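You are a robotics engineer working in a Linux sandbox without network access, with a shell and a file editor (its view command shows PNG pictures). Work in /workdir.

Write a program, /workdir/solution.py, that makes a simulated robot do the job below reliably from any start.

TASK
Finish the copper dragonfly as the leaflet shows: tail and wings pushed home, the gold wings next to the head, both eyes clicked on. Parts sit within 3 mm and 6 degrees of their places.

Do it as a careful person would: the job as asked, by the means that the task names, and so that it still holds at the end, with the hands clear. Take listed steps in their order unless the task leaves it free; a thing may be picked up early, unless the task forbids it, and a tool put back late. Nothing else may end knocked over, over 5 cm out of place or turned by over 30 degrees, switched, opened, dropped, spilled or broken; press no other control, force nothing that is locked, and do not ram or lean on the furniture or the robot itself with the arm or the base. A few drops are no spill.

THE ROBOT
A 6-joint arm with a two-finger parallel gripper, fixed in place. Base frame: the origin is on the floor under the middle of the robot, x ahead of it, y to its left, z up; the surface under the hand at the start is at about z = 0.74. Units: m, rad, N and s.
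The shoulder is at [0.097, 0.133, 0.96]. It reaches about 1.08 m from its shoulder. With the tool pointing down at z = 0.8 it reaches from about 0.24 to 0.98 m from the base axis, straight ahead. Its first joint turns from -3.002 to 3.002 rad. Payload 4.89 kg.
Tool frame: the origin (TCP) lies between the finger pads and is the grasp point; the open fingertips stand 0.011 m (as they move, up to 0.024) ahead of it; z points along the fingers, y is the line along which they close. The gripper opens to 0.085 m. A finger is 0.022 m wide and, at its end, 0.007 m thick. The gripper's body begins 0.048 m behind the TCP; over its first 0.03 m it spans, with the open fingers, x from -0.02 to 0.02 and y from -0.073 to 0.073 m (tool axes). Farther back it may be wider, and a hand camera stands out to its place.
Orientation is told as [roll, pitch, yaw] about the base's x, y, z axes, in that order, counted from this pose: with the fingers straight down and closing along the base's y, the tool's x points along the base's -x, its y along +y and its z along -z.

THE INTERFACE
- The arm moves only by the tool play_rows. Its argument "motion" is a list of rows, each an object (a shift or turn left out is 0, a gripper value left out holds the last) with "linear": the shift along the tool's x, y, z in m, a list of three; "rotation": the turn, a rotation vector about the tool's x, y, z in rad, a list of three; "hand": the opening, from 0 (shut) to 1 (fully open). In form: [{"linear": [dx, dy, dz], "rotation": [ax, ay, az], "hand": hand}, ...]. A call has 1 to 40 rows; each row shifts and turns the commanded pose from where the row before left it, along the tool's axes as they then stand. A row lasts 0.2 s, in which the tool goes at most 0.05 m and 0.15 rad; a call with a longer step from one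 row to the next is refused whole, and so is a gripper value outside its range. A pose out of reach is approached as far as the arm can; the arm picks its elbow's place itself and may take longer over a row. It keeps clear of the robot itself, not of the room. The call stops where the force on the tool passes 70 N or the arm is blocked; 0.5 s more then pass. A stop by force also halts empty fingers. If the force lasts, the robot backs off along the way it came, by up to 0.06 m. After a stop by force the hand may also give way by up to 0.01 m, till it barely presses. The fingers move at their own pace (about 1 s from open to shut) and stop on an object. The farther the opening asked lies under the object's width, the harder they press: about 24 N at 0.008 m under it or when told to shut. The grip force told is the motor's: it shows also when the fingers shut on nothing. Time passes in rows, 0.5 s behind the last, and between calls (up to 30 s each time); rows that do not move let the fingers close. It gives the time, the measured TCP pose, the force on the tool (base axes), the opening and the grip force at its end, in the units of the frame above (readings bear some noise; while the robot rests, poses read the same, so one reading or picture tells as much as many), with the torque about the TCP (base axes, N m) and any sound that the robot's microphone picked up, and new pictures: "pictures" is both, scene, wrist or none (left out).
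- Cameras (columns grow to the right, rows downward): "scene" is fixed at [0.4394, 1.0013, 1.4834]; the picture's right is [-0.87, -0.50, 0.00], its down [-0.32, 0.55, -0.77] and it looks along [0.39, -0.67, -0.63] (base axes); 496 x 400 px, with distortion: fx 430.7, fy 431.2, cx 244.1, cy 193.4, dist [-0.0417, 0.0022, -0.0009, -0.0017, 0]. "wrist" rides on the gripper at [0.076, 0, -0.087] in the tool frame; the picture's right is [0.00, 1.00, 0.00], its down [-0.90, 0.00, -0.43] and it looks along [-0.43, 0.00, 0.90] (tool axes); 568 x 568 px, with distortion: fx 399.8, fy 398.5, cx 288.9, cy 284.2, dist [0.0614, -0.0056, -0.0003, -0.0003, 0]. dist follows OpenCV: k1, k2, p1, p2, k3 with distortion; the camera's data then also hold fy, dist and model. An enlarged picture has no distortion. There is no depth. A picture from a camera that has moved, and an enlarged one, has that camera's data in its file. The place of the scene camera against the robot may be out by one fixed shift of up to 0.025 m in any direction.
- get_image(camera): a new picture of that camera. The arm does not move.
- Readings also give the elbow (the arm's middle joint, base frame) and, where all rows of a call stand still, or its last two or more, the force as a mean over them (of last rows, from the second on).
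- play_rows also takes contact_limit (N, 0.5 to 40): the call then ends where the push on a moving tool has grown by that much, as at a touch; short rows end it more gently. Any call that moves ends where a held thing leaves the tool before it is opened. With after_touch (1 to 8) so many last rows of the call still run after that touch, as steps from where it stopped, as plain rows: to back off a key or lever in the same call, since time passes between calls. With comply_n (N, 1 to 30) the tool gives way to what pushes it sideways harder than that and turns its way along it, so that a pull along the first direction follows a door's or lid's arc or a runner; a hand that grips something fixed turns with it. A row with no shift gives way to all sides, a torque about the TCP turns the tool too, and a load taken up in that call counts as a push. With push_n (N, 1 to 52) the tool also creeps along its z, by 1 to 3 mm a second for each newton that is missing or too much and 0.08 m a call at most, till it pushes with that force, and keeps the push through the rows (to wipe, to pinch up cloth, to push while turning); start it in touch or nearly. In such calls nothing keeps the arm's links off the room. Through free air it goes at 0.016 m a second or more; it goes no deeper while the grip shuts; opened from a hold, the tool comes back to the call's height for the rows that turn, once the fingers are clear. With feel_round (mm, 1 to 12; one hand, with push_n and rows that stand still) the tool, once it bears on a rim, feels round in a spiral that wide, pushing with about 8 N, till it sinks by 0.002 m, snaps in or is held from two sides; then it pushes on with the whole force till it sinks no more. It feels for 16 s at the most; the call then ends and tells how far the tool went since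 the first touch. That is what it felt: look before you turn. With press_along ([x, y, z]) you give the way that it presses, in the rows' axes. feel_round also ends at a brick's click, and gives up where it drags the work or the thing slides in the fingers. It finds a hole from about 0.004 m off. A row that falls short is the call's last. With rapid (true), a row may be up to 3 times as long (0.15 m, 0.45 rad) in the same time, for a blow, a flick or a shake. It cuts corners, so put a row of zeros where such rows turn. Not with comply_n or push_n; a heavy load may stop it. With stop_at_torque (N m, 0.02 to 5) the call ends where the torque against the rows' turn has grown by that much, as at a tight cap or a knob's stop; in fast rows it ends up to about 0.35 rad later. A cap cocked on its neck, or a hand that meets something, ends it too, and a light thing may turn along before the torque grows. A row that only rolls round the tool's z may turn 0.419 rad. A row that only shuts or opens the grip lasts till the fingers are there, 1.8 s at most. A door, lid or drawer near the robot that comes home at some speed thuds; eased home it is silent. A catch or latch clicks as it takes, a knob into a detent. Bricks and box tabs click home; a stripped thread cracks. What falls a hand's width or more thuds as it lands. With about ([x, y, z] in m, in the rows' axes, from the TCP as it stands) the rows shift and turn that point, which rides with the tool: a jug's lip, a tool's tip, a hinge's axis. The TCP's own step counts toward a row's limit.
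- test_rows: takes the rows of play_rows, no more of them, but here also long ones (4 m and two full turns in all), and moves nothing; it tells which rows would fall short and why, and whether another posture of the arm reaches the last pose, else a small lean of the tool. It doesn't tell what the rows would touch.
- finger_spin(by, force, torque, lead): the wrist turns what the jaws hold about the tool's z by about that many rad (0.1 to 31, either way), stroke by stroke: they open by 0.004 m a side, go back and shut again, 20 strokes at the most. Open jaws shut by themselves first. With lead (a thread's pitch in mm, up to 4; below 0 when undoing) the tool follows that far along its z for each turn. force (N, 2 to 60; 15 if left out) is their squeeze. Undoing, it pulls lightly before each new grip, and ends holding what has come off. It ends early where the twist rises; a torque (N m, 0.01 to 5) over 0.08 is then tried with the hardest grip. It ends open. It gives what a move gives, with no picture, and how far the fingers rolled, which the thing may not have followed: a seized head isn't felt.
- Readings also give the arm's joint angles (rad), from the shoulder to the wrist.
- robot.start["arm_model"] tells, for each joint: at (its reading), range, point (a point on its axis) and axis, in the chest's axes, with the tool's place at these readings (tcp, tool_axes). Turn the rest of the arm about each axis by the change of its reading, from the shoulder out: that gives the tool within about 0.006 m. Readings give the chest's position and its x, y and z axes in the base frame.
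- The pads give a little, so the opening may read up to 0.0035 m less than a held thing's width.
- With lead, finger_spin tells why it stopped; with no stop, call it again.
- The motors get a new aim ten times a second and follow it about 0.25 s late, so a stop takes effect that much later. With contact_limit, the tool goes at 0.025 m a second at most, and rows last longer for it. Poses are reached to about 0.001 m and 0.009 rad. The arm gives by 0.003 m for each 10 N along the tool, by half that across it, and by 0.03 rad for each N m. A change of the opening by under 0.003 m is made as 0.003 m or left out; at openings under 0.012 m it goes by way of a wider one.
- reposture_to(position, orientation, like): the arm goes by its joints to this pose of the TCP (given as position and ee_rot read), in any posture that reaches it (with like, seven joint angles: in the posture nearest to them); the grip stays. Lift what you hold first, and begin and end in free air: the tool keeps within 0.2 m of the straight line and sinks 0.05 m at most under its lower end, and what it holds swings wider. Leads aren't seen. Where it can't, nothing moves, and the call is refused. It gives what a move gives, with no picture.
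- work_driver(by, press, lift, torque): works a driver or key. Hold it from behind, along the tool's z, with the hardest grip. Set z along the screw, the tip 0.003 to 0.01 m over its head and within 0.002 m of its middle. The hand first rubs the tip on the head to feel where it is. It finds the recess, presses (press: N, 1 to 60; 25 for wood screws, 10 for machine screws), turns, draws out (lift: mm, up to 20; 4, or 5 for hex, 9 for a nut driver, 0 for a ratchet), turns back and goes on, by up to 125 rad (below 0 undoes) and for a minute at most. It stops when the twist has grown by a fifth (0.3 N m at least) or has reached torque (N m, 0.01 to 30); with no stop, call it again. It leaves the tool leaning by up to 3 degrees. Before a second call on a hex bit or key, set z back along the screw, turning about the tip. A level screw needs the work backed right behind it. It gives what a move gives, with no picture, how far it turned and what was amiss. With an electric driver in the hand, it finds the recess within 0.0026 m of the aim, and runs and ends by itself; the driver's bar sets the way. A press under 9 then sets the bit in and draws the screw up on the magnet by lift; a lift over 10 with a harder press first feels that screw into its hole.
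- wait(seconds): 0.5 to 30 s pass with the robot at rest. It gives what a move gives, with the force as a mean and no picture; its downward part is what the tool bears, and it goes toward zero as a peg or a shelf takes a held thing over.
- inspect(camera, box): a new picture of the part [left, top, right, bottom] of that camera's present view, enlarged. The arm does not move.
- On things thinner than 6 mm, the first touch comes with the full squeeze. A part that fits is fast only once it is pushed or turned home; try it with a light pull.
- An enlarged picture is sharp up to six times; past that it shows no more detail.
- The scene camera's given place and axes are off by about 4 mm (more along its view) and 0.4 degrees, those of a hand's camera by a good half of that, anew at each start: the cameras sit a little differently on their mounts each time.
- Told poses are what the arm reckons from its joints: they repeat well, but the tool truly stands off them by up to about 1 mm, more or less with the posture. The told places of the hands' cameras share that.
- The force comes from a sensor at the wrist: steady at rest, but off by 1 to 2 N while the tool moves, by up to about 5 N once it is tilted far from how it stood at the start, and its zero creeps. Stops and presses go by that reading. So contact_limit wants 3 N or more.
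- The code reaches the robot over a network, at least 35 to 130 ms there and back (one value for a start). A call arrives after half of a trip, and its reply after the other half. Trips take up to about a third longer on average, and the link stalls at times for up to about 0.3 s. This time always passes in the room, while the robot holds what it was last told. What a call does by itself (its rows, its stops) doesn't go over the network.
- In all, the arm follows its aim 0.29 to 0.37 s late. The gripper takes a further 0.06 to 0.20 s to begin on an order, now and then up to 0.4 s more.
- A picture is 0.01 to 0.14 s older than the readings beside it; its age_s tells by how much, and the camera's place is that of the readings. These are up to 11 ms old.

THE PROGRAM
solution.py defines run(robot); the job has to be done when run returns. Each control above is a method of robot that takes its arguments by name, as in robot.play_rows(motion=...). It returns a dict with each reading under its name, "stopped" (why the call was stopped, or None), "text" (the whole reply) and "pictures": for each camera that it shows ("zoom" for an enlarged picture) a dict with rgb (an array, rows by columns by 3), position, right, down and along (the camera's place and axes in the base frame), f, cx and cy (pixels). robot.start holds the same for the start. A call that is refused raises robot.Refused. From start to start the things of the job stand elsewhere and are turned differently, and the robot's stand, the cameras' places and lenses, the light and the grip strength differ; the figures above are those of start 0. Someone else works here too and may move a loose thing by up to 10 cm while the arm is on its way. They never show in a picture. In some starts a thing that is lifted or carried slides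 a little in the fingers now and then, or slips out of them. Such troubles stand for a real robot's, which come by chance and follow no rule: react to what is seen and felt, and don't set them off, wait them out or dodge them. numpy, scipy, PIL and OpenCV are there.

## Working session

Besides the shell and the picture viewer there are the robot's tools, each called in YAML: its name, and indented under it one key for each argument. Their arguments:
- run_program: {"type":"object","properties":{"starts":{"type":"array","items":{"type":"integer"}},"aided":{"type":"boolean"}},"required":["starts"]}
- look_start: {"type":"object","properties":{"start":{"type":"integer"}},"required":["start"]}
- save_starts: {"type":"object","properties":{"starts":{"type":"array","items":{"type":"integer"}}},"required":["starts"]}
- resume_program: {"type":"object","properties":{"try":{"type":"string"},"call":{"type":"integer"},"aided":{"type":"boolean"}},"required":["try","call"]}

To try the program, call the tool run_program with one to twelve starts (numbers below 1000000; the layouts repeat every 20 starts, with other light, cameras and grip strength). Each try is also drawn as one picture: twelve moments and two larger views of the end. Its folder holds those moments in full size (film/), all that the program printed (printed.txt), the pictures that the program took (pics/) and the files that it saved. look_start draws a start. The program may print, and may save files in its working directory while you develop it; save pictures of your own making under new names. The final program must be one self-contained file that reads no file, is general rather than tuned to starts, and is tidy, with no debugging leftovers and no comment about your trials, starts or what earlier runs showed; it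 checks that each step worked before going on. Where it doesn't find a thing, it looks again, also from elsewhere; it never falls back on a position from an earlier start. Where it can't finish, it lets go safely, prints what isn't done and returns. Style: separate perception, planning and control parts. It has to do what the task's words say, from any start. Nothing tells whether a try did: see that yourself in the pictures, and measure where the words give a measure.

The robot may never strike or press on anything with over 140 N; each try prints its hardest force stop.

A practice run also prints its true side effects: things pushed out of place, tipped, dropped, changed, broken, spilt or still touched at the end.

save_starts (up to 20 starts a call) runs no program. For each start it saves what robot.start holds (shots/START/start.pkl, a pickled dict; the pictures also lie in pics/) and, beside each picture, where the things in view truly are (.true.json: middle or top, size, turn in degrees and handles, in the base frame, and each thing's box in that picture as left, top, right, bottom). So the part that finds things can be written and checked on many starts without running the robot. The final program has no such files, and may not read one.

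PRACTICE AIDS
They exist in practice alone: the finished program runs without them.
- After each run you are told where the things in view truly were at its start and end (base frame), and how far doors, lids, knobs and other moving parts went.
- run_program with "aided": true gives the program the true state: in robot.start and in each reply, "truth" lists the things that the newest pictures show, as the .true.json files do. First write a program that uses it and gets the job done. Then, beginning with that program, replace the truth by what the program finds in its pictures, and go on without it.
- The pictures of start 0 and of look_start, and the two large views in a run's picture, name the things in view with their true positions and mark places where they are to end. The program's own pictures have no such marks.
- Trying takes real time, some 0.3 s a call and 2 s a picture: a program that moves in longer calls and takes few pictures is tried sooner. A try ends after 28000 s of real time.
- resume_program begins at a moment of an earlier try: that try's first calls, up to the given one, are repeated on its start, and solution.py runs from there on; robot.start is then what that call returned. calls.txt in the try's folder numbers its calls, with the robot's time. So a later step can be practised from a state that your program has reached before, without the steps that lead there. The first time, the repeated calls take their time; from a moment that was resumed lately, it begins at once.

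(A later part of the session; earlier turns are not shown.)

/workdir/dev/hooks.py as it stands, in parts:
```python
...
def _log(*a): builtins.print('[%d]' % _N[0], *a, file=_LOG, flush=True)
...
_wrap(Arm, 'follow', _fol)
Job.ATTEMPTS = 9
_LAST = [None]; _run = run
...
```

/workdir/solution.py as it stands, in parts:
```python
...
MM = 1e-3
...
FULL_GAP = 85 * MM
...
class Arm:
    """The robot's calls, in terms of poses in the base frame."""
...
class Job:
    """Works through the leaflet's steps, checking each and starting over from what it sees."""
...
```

```bash
cd /workdir && sed -i 's/^Job.ATTEMPTS = 9/#Job.ATTEMPTS = 9/' dev/hooks.py && cat > dev/inject.py <<'EOF'

# ---- practice only: drop parts on purpose to exercise recovery ----
_RNG = [None, 0, False]
_take, _play = Job.take, Arm.play
def _take2(s, m):
    if _RNG[0] is None: _RNG[0] = np.random.default_rng(int(abs(s.arm.mount_error[0, 3]) * 1e9))
    _RNG[2] = False
    _take(s, m)
    _RNG[2] = _RNG[1] < 5 and _RNG[0].random() < (0.3 if m.part.kind.racked else 0.45)
def _play2(s, rows, poses, **o):
    if s.held and _RNG[2] and len(rows) > 8 and 'contact_limit' not in o:
        _RNG[1] += 1; _RNG[2] = False
        k = int(_RNG[0].integers(1, min(len(rows), 32)))
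        rows = [dict(r) for r in rows[:k + 2]]; rows[k]['hand'] = min((s.gap + 0.012) / FULL_GAP, 1)
        poses = poses[:len(rows) + 1]
        rows += [{'hand': rows[k]['hand']}] * 3 + [{'hand': 0.0}]
        _log('DROP at', poses[k][:3, 3] / MM)
    return _play(s, rows, poses, **o)
Job.take, Arm.play = _take2, _play2
EOF
cat src/*.py dev/hooks.py dev/inject.py > solution.py
```

```text
(no output)
```

run_program:
  starts: [0,2,3,4,5,6,8,10,13,16,18,19]
  aided: true

```text
start 0: the program ran to its end; ended at 1364 s after 582 calls; force stops 0; side effects: df hind1 was dropped, not set down; df fore0 was dropped, not set down; picture: runs/027_start0/film.png
truly, at the start (base frame, m): dragonfly body middle [0.787, 0.286, 0.817], turned -178.0 degrees; narrow gold wing middle [0.734, 0.567, 0.774], turned 71.0 degrees; narrow gold wing middle [0.74, -0.013, 0.774], turned -55.0 degrees; broad green wing middle [0.812, 0.532, 0.774], turned 71.0 degrees; broad green wing middle [0.806, 0.042, 0.774], turned -55.0 degrees; jointed tail middle [0.877, 0.088, 0.774], turned -55.0 degrees; dragonfly head middle [0.874, 0.38, 0.754], turned -180.0 degrees; bead eye middle [0.684, 0.275, 0.748], turned 151.0 degrees; bead eye middle [0.651, 0.22, 0.748], turned 22.0 degrees; tail board middle [0.805, 0.038, 0.757], turned -55.0 degrees
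truly, at the end (base frame, m): dragonfly body middle [0.787, 0.286, 0.817], turned -178.0 degrees; narrow gold wing middle [0.871, 0.315, 0.905], turned 13.0 degrees; narrow gold wing middle [0.702, 0.31, 0.905], turned 171.0 degrees; broad green wing middle [0.712, 0.254, 0.903], turned -163.0 degrees; broad green wing middle [0.864, 0.258, 0.903], turned -13.0 degrees; jointed tail middle [0.791, 0.188, 0.899], turned -88.0 degrees; dragonfly head middle [0.786, 0.332, 0.887], turned -178.0 degrees; bead eye middle [0.799, 0.333, 0.904], turned -82.0 degrees; bead eye middle [0.772, 0.332, 0.904], turned -85.0 degrees; head board middle [0.81, 0.535, 0.756], turned -109.0 degrees; tail board middle [0.805, 0.038, 0.757], turned -55.0 degrees; dragonfly leaflet middle [1.082, 0.578, 0.873], turned -91.0 degrees
[68] lay_down TROUBLE 
[68] Looking again, as the head slipped out of the fingers.
[112] lay_down  
[138] lay_down  
[163] lay_down  
[188] lay_down  
[276] Looking again, as the green wing slipped out of the fingers.
[368] Looking again, as the gold wing slipped out of the fingers.
[405] lay_down TROUBLE heard: thud, thudheard: thud
[405] Looking again, as the gold wing slipped out of the fingers.
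[528] Looking again, as the eye slipped out of the fingers.
[582] The dragonfly is finished.
pictures 177 real 1719 cpu 244

start 2: the program ran to its end; ended at 1348 s after 600 calls; force stops 0; side effects: df fore1 was dropped, not set down; df hind1 was dropped, not set down; df hind0 was dropped, not set down; picture: runs/027_start2/film.png
truly, at the start (base frame, m): dragonfly body middle [0.693, 0.253, 0.817], turned -10.0 degrees; narrow gold wing middle [0.554, 0.491, 0.774], turned 106.0 degrees; narrow gold wing middle [0.666, 0.003, 0.774], turned -72.0 degrees; broad green wing middle [0.638, 0.507, 0.774], turned 106.0 degrees; broad green wing middle [0.745, 0.036, 0.774], turned -72.0 degrees; jointed tail middle [0.826, 0.06, 0.774], turned -72.0 degrees; dragonfly head middle [0.729, 0.363, 0.752], turned 11.0 degrees; bead eye middle [0.487, 0.285, 0.748], turned -7.0 degrees; bead eye middle [0.529, 0.307, 0.748], turned 158.0 degrees
truly, at the end (base frame, m): dragonfly body middle [0.693, 0.253, 0.817], turned -10.0 degrees; narrow gold wing middle [0.771, 0.212, 0.905], turned -21.0 degrees; narrow gold wing middle [0.795, 0.159, 0.744], turned 11.0 degrees; broad green wing middle [0.773, 0.27, 0.903], turned 5.0 degrees; broad green wing middle [0.623, 0.295, 0.903], turned 155.0 degrees; jointed tail middle [0.709, 0.349, 0.9], turned 81.0 degrees; dragonfly head middle [0.821, -0.159, 0.754], turned -1.0 degrees; bead eye middle [0.487, 0.285, 0.748], turned -7.0 degrees; bead eye middle [0.529, 0.307, 0.748], turned 158.0 degrees; tail board middle [0.743, 0.033, 0.757], turned -72.0 degrees; head board middle [0.635, 0.509, 0.756], turned -74.0 degrees; dragonfly leaflet middle [0.941, 0.589, 0.873], turned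 -77.0 degrees
[79] lay_down  
[122] Looking again, as the green wing slipped out of the fingers.
[158] Looking again, as the green wing slipped out of the fingers.
[209] lay_down  heard: thud, thudheard: thud
[278] Looking again, as the gold wing slipped out of the fingers.
[313] Looking again, as the gold wing slipped out of the fingers.
[365] Looking again, as the right gold wing is out of reach.
[383] Looking again, as the right gold wing is out of reach.
[401] Looking again, as the right gold wing is out of reach.
[419] Looking again, as the right gold wing is out of reach.
[437] Looking again, as the right gold wing is out of reach.
[455] Looking again, as the right gold wing is out of reach.
[473] Looking again, as the right gold wing is out of reach.
[491] Looking again, as the right gold wing is out of reach.
[509] Looking again, as the right gold wing is out of reach.
[527] Looking again, as the right gold wing is out of reach.
[545] Looking again, as the right gold wing is out of reach.
[563] Looking again, as the right gold wing is out of reach.
[581] Looking again, as the right gold wing is out of reach.
[599] Looking again, as the right gold wing is out of reach.
[600] Not done: right gold wing, head, left eye, right eye.
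pictures 223 real 1777 cpu 315

start 3: the program ran to its end; ended at 895 s after 428 calls; force stops 0; side effects: none; picture: runs/027_start3/film.png
truly, at the start (base frame, m): dragonfly body middle [0.708, 0.15, 0.817], turned 101.0 degrees; narrow gold wing middle [0.536, 0.449, 0.774], turned 78.0 degrees; narrow gold wing middle [0.708, -0.101, 0.774], turned -81.0 degrees; broad green wing middle [0.617, 0.425, 0.774], turned 78.0 degrees; broad green wing middle [0.791, -0.08, 0.774], turned -81.0 degrees; jointed tail middle [0.875, -0.07, 0.774], turned -81.0 degrees; dragonfly head middle [0.693, 0.37, 0.772], turned -102.0 degrees; bead eye middle [0.584, 0.208, 0.748], turned -76.0 degrees; bead eye middle [0.568, 0.137, 0.748], turned 37.0 degrees; tail board middle [0.789, -0.083, 0.757], turned -81.0 degrees
truly, at the end (base frame, m): dragonfly body middle [0.708, 0.15, 0.817], turned 101.0 degrees; narrow gold wing middle [0.536, 0.449, 0.774], turned 78.0 degrees; narrow gold wing middle [0.708, -0.101, 0.774], turned -81.0 degrees; broad green wing middle [0.69, 0.278, 0.744], turned 173.0 degrees; broad green wing middle [0.664, 0.218, 0.903], turned 116.0 degrees; jointed tail middle [0.612, 0.13, 0.9], turned -168.0 degrees; dragonfly head middle [0.693, 0.37, 0.772], turned -102.0 degrees; bead eye middle [0.584, 0.208, 0.748], turned -76.0 degrees; bead eye middle [0.568, 0.137, 0.748], turned 37.0 degrees; tail board middle [0.789, -0.083, 0.757], turned -81.0 degrees; head board middle [0.615, 0.427, 0.756], turned -102.0 degrees; dragonfly leaflet middle [0.947, 0.516, 0.873], turned -82.0 degrees
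[98] Looking again, as the green wing slipped out of the fingers.
[135] Looking again, as the green wing slipped out of the fingers.
[193] Looking again, as the right green wing is out of reach.
[211] Looking again, as the right green wing is out of reach.
[229] Looking again, as the right green wing is out of reach.
[247] Looking again, as the right green wing is out of reach.
[265] Looking again, as the right green wing is out of reach.
[283] Looking again, as the right green wing is out of reach.
[301] Looking again, as the right green wing is out of reach.
[319] Looking again, as the right green wing is out of reach.
[337] Looking again, as the right green wing is out of reach.
[355] Looking again, as the right green wing is out of reach.
[373] Looking again, as the right green wing is out of reach.
[391] Looking again, as the right green wing is out of reach.
[409] Looking again, as the right green wing is out of reach.
[427] Looking again, as the right green wing is out of reach.
[428] Not done: right green wing, left gold wing, right gold wing, head, left eye, right eye.
pictures 174 real 1351 cpu 222

start 4: the program ran to its end; ended at 747 s after 355 calls; force stops 0; side effects: none; picture: runs/027_start4/film.png
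truly, at the start (base frame, m): dragonfly body middle [0.756, -0.017, 0.817], turned -107.0 degrees; narrow gold wing middle [0.522, 0.256, 0.774], turned 93.0 degrees; narrow gold wing middle [0.651, -0.217, 0.774], turned -96.0 degrees; broad green wing middle [0.607, 0.252, 0.774], turned 93.0 degrees; broad green wing middle [0.736, -0.219, 0.774], turned -96.0 degrees; jointed tail middle [0.821, -0.23, 0.774], turned -96.0 degrees; dragonfly head middle [0.701, 0.235, 0.772], turned -78.0 degrees; bead eye middle [0.624, -0.066, 0.748], turned 16.0 degrees; bead eye middle [0.569, -0.068, 0.748], turned 30.0 degrees; tail board middle [0.734, -0.221, 0.757], turned -96.0 degrees
truly, at the end (base frame, m): dragonfly body middle [0.756, -0.017, 0.817], turned -107.0 degrees; narrow gold wing middle [0.754, 0.072, 0.905], turned 84.0 degrees; narrow gold wing middle [0.705, -0.089, 0.905], turned -118.0 degrees; broad green wing middle [0.806, 0.047, 0.903], turned 58.0 degrees; broad green wing middle [0.762, -0.098, 0.903], turned -92.0 degrees; jointed tail middle [0.85, -0.045, 0.899], turned -16.0 degrees; dragonfly head middle [0.711, -0.003, 0.887], turned -107.0 degrees; bead eye middle [0.708, -0.016, 0.904], turned -46.0 degrees; bead eye middle [0.715, 0.01, 0.904], turned -25.0 degrees; tail board middle [0.734, -0.221, 0.757], turned -96.0 degrees; head board middle [0.605, 0.255, 0.756], turned -87.0 degrees; dragonfly leaflet middle [0.895, 0.345, 0.873], turned -88.0 degrees
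[95] Looking again, as the green wing slipped out of the fingers.
[298] Looking again, as the eye slipped out of the fingers.
[355] The dragonfly is finished.
pictures 111 real 906 cpu 88

start 5: the program ran to its end; ended at 1409 s after 635 calls; force stops 0; side effects: none; picture: runs/027_start5/film.png
truly, at the start (base frame, m): dragonfly body middle [0.823, 0.071, 0.817], turned -14.0 degrees; narrow gold wing middle [0.595, 0.397, 0.774], turned 112.0 degrees; narrow gold wing middle [0.763, -0.196, 0.774], turned -75.0 degrees; broad green wing middle [0.677, 0.421, 0.774], turned 112.0 degrees; broad green wing middle [0.843, -0.166, 0.774], turned -75.0 degrees; jointed tail middle [0.926, -0.147, 0.774], turned -75.0 degrees; dragonfly head middle [0.885, 0.306, 0.754], turned 94.0 degrees; bead eye middle [0.639, 0.122, 0.748], turned 62.0 degrees; bead eye middle [0.623, -0.024, 0.748], turned 63.0 degrees; tail board middle [0.842, -0.17, 0.757], turned -75.0 degrees
truly, at the end (base frame, m): dragonfly body middle [0.823, 0.071, 0.817], turned -14.0 degrees; narrow gold wing middle [0.735, 0.065, 0.905], turned 177.0 degrees; narrow gold wing middle [0.899, 0.025, 0.905], turned -25.0 degrees; broad green wing middle [0.904, 0.082, 0.903], turned 1.0 degrees; broad green wing middle [0.756, 0.118, 0.903], turned 151.0 degrees; jointed tail middle [0.846, 0.166, 0.9], turned 76.0 degrees; dragonfly head middle [0.812, 0.026, 0.887], turned -15.0 degrees; bead eye middle [0.825, 0.023, 0.904], turned -167.0 degrees; bead eye middle [0.799, 0.03, 0.904], turned -69.0 degrees; tail board middle [0.842, -0.17, 0.757], turned -75.0 degrees
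[92] Looking again, as the green wing slipped out of the fingers.
[127] Looking again, as the green wing slipped out of the fingers.
[251] Looking again, as the gold wing slipped out of the fingers.
[316] Looking again, as the head slipped out of the fingers.
[364] lay_down  
[389] lay_down  
[413] lay_down  
[516] Looking again, as the eye slipped out of the fingers.
[554] lay_down TROUBLE heard: snapheard: thud, thudheard: thud
[554] Looking again, as the eye slipped out of the fingers.
[604] lay_down  heard: snapheard: thud, thudheard: thud
[635] The dragonfly is finished.
pictures 193 real 1750 cpu 253

start 6: the program ran to its end; ended at 1094 s after 506 calls; force stops 0; side effects: none; picture: runs/027_start6/film.png
truly, at the start (base frame, m): dragonfly body middle [0.843, 0.141, 0.817], turned -3.0 degrees; narrow gold wing middle [0.608, 0.349, 0.774], turned 82.0 degrees; narrow gold wing middle [0.68, -0.079, 0.774], turned -102.0 degrees; broad green wing middle [0.691, 0.33, 0.774], turned 82.0 degrees; broad green wing middle [0.765, -0.089, 0.774], turned -102.0 degrees; jointed tail middle [0.848, -0.109, 0.774], turned -102.0 degrees; dragonfly head middle [0.796, 0.294, 0.772], turned 131.0 degrees; bead eye middle [0.685, 0.154, 0.748], turned 113.0 degrees; bead eye middle [0.608, 0.139, 0.748], turned 16.0 degrees; head board middle [0.689, 0.333, 0.756], turned -98.0 degrees
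truly, at the end (base frame, m): dragonfly body middle [0.843, 0.141, 0.817], turned -3.0 degrees; narrow gold wing middle [0.784, 0.253, 0.759], turned 156.0 degrees; narrow gold wing middle [0.926, 0.109, 0.905], turned -14.0 degrees; broad green wing middle [0.921, 0.167, 0.903], turned 12.0 degrees; broad green wing middle [0.769, 0.175, 0.903], turned 162.0 degrees; jointed tail middle [0.849, 0.239, 0.899], turned 87.0 degrees; bead eye middle [0.685, 0.154, 0.748], turned 113.0 degrees; bead eye middle [0.608, 0.139, 0.748], turned 16.0 degrees; tail board middle [0.762, -0.091, 0.757], turned -102.0 degrees; head board middle [0.689, 0.333, 0.756], turned -98.0 degrees
[84] lay_down  
[96] Looking again, as the tail slipped out of the fingers.
[141] lay_down  heard: thudheard: thud
[268] Looking again, as the gold wing slipped out of the fingers.
[289] Looking again, as the right gold wing is out of reach.
[307] Looking again, as the right gold wing is out of reach.
[325] Looking again, as the right gold wing is out of reach.
[343] Looking again, as the right gold wing is out of reach.
[361] Looking again, as the right gold wing is out of reach.
[379] Looking again, as the right gold wing is out of reach.
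[397] Looking again, as the right gold wing is out of reach.
[415] Looking again, as the right gold wing is out of reach.
[433] Looking again, as the right gold wing is out of reach.
[451] Looking again, as the right gold wing is out of reach.
[469] Looking again, as the right gold wing is out of reach.
[487] Looking again, as the right gold wing is out of reach.
[505] Looking again, as the right gold wing is out of reach.
[506] Not done: right gold wing, head, left eye, right eye.
pictures 190 real 1522 cpu 249

start 8: the program ran to its end; ended at 1559 s after 660 calls; force stops 0; side effects: none; picture: runs/027_start8/film.png
truly, at the start (base frame, m): dragonfly body middle [0.718, 0.137, 0.817], turned 98.0 degrees; narrow gold wing middle [0.497, 0.43, 0.774], turned 89.0 degrees; narrow gold wing middle [0.685, -0.088, 0.774], turned -104.0 degrees; broad green wing middle [0.581, 0.421, 0.774], turned 89.0 degrees; broad green wing middle [0.769, -0.102, 0.774], turned -104.0 degrees; jointed tail middle [0.851, -0.125, 0.774], turned -104.0 degrees; dragonfly head middle [0.756, 0.27, 0.754], turned -12.0 degrees; bead eye middle [0.588, 0.114, 0.748], turned -9.0 degrees; bead eye middle [0.493, 0.073, 0.748], turned -151.0 degrees; head board middle [0.579, 0.423, 0.756], turned -91.0 degrees
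truly, at the end (base frame, m): dragonfly body middle [0.718, 0.137, 0.817], turned 98.0 degrees; narrow gold wing middle [0.756, 0.058, 0.905], turned -71.0 degrees; narrow gold wing middle [0.733, 0.224, 0.905], turned 87.0 degrees; broad green wing middle [0.699, 0.058, 0.903], turned -97.0 degrees; broad green wing middle [0.678, 0.208, 0.903], turned 113.0 degrees; jointed tail middle [0.621, 0.124, 0.899], turned -172.0 degrees; dragonfly head middle [0.764, 0.144, 0.887], turned -82.0 degrees; bead eye middle [0.762, 0.157, 0.904], turned 133.0 degrees; bead eye middle [0.765, 0.13, 0.904], turned 96.0 degrees; tail board middle [0.766, -0.104, 0.757], turned -104.0 degrees; dragonfly leaflet middle [0.954, 0.428, 0.873], turned -77.0 degrees; head board middle [0.579, 0.423, 0.756], turned -91.0 degrees
[71] lay_down TROUBLE heard: thud
[71] Looking again, as the head slipped out of the fingers.
[108] lay_down TROUBLE heard: thudheard: thud
[108] Looking again, as the head slipped out of the fingers.
[152] lay_down  heard: thudheard: thud
[194] Looking again, as the green wing slipped out of the fingers.
[235] Looking again, as the left green wing can't be fitted as it sits in the fingers.
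[248] put_aside  heard: thud
[307] Looking again, as the green wing slipped out of the fingers.
[355] lay_down  heard: thud
[397] Looking again, as the gold wing slipped out of the fingers.
[432] Looking again, as the gold wing slipped out of the fingers.
[478] lay_down  heard: thudheard: thud
[490] Looking again, as the gold wing slipped out of the fingers.
[660] The dragonfly is finished.
pictures 208 real 1956 cpu 283

start 10: the program ran to its end; ended at 816 s after 353 calls; force stops 0; side effects: none; picture: runs/027_start10/film.png
truly, at the start (base frame, m): dragonfly body middle [0.827, 0.177, 0.817], turned 5.0 degrees; narrow gold wing middle [0.706, 0.368, 0.774], turned 121.0 degrees; narrow gold wing middle [0.666, -0.139, 0.774], turned -55.0 degrees; broad green wing middle [0.783, 0.406, 0.774], turned 121.0 degrees; broad green wing middle [0.732, -0.084, 0.774], turned -55.0 degrees; jointed tail middle [0.803, -0.037, 0.774], turned -55.0 degrees; dragonfly head middle [0.884, 0.379, 0.772], turned 172.0 degrees; bead eye middle [0.661, 0.205, 0.748], turned -135.0 degrees; bead eye middle [0.603, 0.222, 0.748], turned -163.0 degrees; tail board middle [0.731, -0.088, 0.757], turned -55.0 degrees; head board middle [0.779, 0.407, 0.756], turned -59.0 degrees
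truly, at the end (base frame, m): dragonfly body middle [0.827, 0.177, 0.817], turned 5.0 degrees; narrow gold wing middle [0.706, 0.368, 0.774], turned 121.0 degrees; narrow gold wing middle [0.666, -0.139, 0.774], turned -55.0 degrees; broad green wing middle [0.783, 0.406, 0.774], turned 121.0 degrees; broad green wing middle [0.732, -0.084, 0.774], turned -55.0 degrees; jointed tail middle [1.167, -0.225, 0.747], turned -41.0 degrees; dragonfly head middle [0.884, 0.379, 0.772], turned 172.0 degrees; bead eye middle [0.661, 0.205, 0.748], turned -135.0 degrees; bead eye middle [0.603, 0.222, 0.748], turned -163.0 degrees; tail board middle [0.731, -0.088, 0.757], turned -55.0 degrees
[67] Looking again, as the tail slipped out of the fingers.
[101] lay_down TROUBLE heard: thudheard: thud, thud
[101] Looking again, as the tail slipped out of the fingers.
[121] Looking again, as the tail is out of reach.
[142] Looking again, as the tail is out of reach.
[163] Looking again, as the tail is out of reach.
[184] Looking again, as the tail is out of reach.
[205] Looking again, as the tail is out of reach.
[226] Looking again, as the tail is out of reach.
[247] Looking again, as the tail is out of reach.
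[268] Looking again, as the tail is out of reach.
[289] Looking again, as the tail is out of reach.
[310] Looking again, as the tail is out of reach.
[331] Looking again, as the tail is out of reach.
[352] Looking again, as the tail is out of reach.
[353] Not done: tail, left green wing, right green wing, left gold wing, right gold wing, head, left eye, right eye.
pictures 149 real 1144 cpu 196

start 13: the program ran to its end; ended at 1353 s after 640 calls; force stops 0; side effects: none; picture: runs/027_start13/film.png
truly, at the start (base frame, m): dragonfly body middle [0.6, 0.14, 0.817], turned -86.0 degrees; narrow gold wing middle [0.476, 0.375, 0.774], turned 83.0 degrees; narrow gold wing middle [0.68, -0.129, 0.774], turned -74.0 degrees; broad green wing middle [0.56, 0.358, 0.774], turned 83.0 degrees; broad green wing middle [0.759, -0.098, 0.774], turned -74.0 degrees; jointed tail middle [0.842, -0.078, 0.774], turned -74.0 degrees; dragonfly head middle [0.649, 0.272, 0.772], turned -84.0 degrees; bead eye middle [0.501, 0.228, 0.748], turned 110.0 degrees; bead eye middle [0.567, -0.03, 0.748], turned 123.0 degrees; tail board middle [0.758, -0.102, 0.757], turned -74.0 degrees
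truly, at the end (base frame, m): dragonfly body middle [0.6, 0.14, 0.817], turned -86.0 degrees; narrow gold wing middle [0.579, 0.054, 0.905], turned -97.0 degrees; narrow gold wing middle [0.567, 0.222, 0.905], turned 105.0 degrees; broad green wing middle [0.625, 0.218, 0.903], turned 79.0 degrees; broad green wing middle [0.635, 0.066, 0.903], turned -71.0 degrees; jointed tail middle [0.697, 0.146, 0.9], turned 4.0 degrees; dragonfly head middle [0.554, 0.137, 0.887], turned 94.0 degrees; bead eye middle [0.492, 0.195, 0.749], turned 142.0 degrees; bead eye middle [0.673, -0.025, 0.749], turned -60.0 degrees; head board middle [0.557, 0.36, 0.756], turned -97.0 degrees; tail board middle [0.758, -0.102, 0.757], turned -74.0 degrees
[81] lay_down  
[153] Looking again, as the green wing slipped out of the fingers.
[240] push_again  
[313] Looking again, as the eye slipped out of the fingers.
[374] Looking again, as the eye slipped out of the fingers.
[413] lay_down TROUBLE heard: thudheard: thud
[413] Looking again, as the eye slipped out of the fingers.
[439] Looking again, as the left eye is out of reach.
[459] Looking again, as the left eye is out of reach.
[479] Looking again, as the left eye is out of reach.
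[499] Looking again, as the left eye is out of reach.
[519] Looking again, as the left eye is out of reach.
[539] Looking again, as the left eye is out of reach.
[559] Looking again, as the left eye is out of reach.
[579] Looking again, as the left eye is out of reach.
[599] Looking again, as the left eye is out of reach.
[619] Looking again, as the left eye is out of reach.
[639] Looking again, as the left eye is out of reach.
[640] Not done: left eye, right eye.
pictures 236 real 1744 cpu 306

start 16: the program ran to its end; ended at 1048 s after 525 calls; force stops 0; side effects: none; picture: runs/027_start16/film.png
truly, at the start (base frame, m): dragonfly body middle [0.633, 0.311, 0.817], turned 87.0 degrees; narrow gold wing middle [0.589, 0.517, 0.774], turned 106.0 degrees; narrow gold wing middle [0.57, -0.057, 0.774], turned -94.0 degrees; broad green wing middle [0.673, 0.533, 0.774], turned 106.0 degrees; broad green wing middle [0.655, -0.056, 0.774], turned -94.0 degrees; jointed tail middle [0.739, -0.065, 0.774], turned -94.0 degrees; dragonfly head middle [0.787, 0.353, 0.754], turned 38.0 degrees; bead eye middle [0.488, 0.227, 0.748], turned 16.0 degrees; bead eye middle [0.624, 0.106, 0.748], turned 15.0 degrees; tail board middle [0.652, -0.059, 0.757], turned -94.0 degrees
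truly, at the end (base frame, m): dragonfly body middle [0.633, 0.311, 0.817], turned 87.0 degrees; narrow gold wing middle [0.655, 0.226, 0.905], turned -82.0 degrees; narrow gold wing middle [0.664, 0.394, 0.905], turned 76.0 degrees; broad green wing middle [0.607, 0.389, 0.903], turned 103.0 degrees; broad green wing middle [0.6, 0.237, 0.903], turned -108.0 degrees; jointed tail middle [0.536, 0.316, 0.899], turned 177.0 degrees; dragonfly head middle [0.719, 0.375, 0.752], turned -161.0 degrees; bead eye middle [0.488, 0.227, 0.748], turned 16.0 degrees; bead eye middle [0.624, 0.106, 0.748], turned 15.0 degrees; head board middle [0.67, 0.535, 0.756], turned -74.0 degrees; dragonfly leaflet middle [0.979, 0.542, 0.873], turned -78.0 degrees
[74] Looking again, as the tail slipped out of the fingers.
[166] Looking again, as the green wing slipped out of the fingers.
[286] Looking again, as the head slipped out of the fingers.
[308] Looking again, as the head is out of reach.
[326] Looking again, as the head is out of reach.
[344] Looking again, as the head is out of reach.
[362] Looking again, as the head is out of reach.
[380] Looking again, as the head is out of reach.
[398] Looking again, as the head is out of reach.
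[416] Looking again, as the head is out of reach.
[434] Looking again, as the head is out of reach.
[452] Looking again, as the head is out of reach.
[470] Looking again, as the head is out of reach.
[488] Looking again, as the head is out of reach.
[506] Looking again, as the head is out of reach.
[524] Looking again, as the head is out of reach.
[525] Not done: head, left eye, right eye.
pictures 199 real 1357 cpu 150

start 18: the program ran to its end; ended at 891 s after 355 calls; force stops 0; side effects: none; picture: runs/027_start18/film.png
truly, at the start (base frame, m): dragonfly body middle [0.96, 0.085, 0.817], turned -142.0 degrees; narrow gold wing middle [0.725, 0.447, 0.774], turned 65.0 degrees; narrow gold wing middle [0.774, -0.137, 0.774], turned -102.0 degrees; broad green wing middle [0.799, 0.405, 0.774], turned 65.0 degrees; broad green wing middle [0.859, -0.147, 0.774], turned -102.0 degrees; jointed tail middle [0.942, -0.166, 0.774], turned -102.0 degrees; dragonfly head middle [0.791, 0.301, 0.754], turned -18.0 degrees; bead eye middle [0.808, 0.117, 0.748], turned 36.0 degrees; bead eye middle [0.726, 0.082, 0.748], turned 30.0 degrees
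truly, at the end (base frame, m): dragonfly body middle [0.96, 0.085, 0.817], turned -142.0 degrees; narrow gold wing middle [0.725, 0.447, 0.774], turned 65.0 degrees; narrow gold wing middle [0.774, -0.137, 0.774], turned -102.0 degrees; broad green wing middle [0.799, 0.405, 0.774], turned 65.0 degrees; broad green wing middle [0.886, -0.135, 0.767], turned -96.0 degrees; jointed tail middle [1.02, 0.008, 0.899], turned -52.0 degrees; dragonfly head middle [0.791, 0.301, 0.754], turned -18.0 degrees; bead eye middle [0.808, 0.117, 0.748], turned 36.0 degrees; bead eye middle [0.726, 0.082, 0.748], turned 30.0 degrees; tail board middle [0.856, -0.149, 0.757], turned -102.0 degrees; head board middle [0.797, 0.408, 0.756], turned -115.0 degrees
[95] Looking again, as the green wing slipped out of the fingers.
[132] Looking again, as the green wing slipped out of the fingers.
[156] Looking again, as the left green wing is out of reach.
[174] Looking again, as the left green wing is out of reach.
[192] Looking again, as the left green wing is out of reach.
[210] Looking again, as the left green wing is out of reach.
[228] Looking again, as the left green wing is out of reach.
[246] Looking again, as the left green wing is out of reach.
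[264] Looking again, as the left green wing is out of reach.
[282] Looking again, as the left green wing is out of reach.
[300] Looking again, as the left green wing is out of reach.
[318] Looking again, as the left green wing is out of reach.
[336] Looking again, as the left green wing is out of reach.
[354] Looking again, as the left green wing is out of reach.
[355] Not done: left green wing, right green wing, left gold wing, right gold wing, head, left eye, right eye.
pictures 148 real 1430 cpu 324

start 19: the program ran to its end; ended at 1273 s after 601 calls; force stops 0; side effects: none; picture: runs/027_start19/film.png
truly, at the start (base frame, m): dragonfly body middle [0.954, 0.17, 0.817], turned 14.0 degrees; narrow gold wing middle [0.658, 0.481, 0.774], turned 60.0 degrees; narrow gold wing middle [0.705, -0.07, 0.774], turned -101.0 degrees; broad green wing middle [0.728, 0.432, 0.774], turned 60.0 degrees; broad green wing middle [0.789, -0.08, 0.774], turned -101.0 degrees; jointed tail middle [0.872, -0.099, 0.774], turned -101.0 degrees; dragonfly head middle [0.923, 0.326, 0.754], turned 95.0 degrees; bead eye middle [0.655, 0.213, 0.748], turned 31.0 degrees; bead eye middle [0.613, 0.238, 0.748], turned -111.0 degrees
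truly, at the end (base frame, m): dragonfly body middle [0.954, 0.17, 0.817], turned 14.0 degrees; narrow gold wing middle [1.042, 0.164, 0.905], turned 3.0 degrees; narrow gold wing middle [0.878, 0.125, 0.905], turned -155.0 degrees; broad green wing middle [1.02, 0.218, 0.903], turned 29.0 degrees; broad green wing middle [0.873, 0.181, 0.903], turned 179.0 degrees; jointed tail middle [0.931, 0.266, 0.899], turned 103.0 degrees; dragonfly head middle [0.969, 0.299, 0.752], turned 98.0 degrees; bead eye middle [0.655, 0.213, 0.748], turned 31.0 degrees; bead eye middle [0.613, 0.238, 0.748], turned -111.0 degrees; tail board middle [0.786, -0.081, 0.757], turned -101.0 degrees; dragonfly leaflet middle [1.112, 0.511, 0.873], turned -76.0 degrees; head board middle [0.727, 0.435, 0.756], turned -120.0 degrees
[73] lay_down TROUBLE 
[73] Looking again, as the head slipped out of the fingers.
[99] Looking again, as the head is not where it was.
[134] Looking again, as the tail slipped out of the fingers.
[184] lay_down  heard: thud
[287] Looking again, as the gold wing slipped out of the fingers.
[366] Looking again, as the head is out of reach.
[384] Looking again, as the head is out of reach.
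[402] Looking again, as the head is out of reach.
[420] Looking again, as the head is out of reach.
[438] Looking again, as the head is out of reach.
[456] Looking again, as the head is out of reach.
[474] Looking again, as the head is out of reach.
[492] Looking again, as the head is out of reach.
[510] Looking again, as the head is out of reach.
[528] Looking again, as the head is out of reach.
[546] Looking again, as the head is out of reach.
[564] Looking again, as the head is out of reach.
[582] Looking again, as the head is out of reach.
[600] Looking again, as the head is out of reach.
[601] Not done: head, left eye, right eye.
pictures 224 real 1567 cpu 216
```

```bash
cd /workdir && ls && wc -l src/*.py
```

```text
dev
pics
runs
shots
solution.py
src
start0
  170 src/10_geometry.py
  292 src/20_kit.py
  243 src/30_fit.py
  166 src/40_survey.py
  144 src/45_scene.py
  206 src/50_plan.py
  173 src/60_moves.py
  128 src/70_arm.py
  206 src/75_scout.py
  266 src/80_job.py
 1994 total
```

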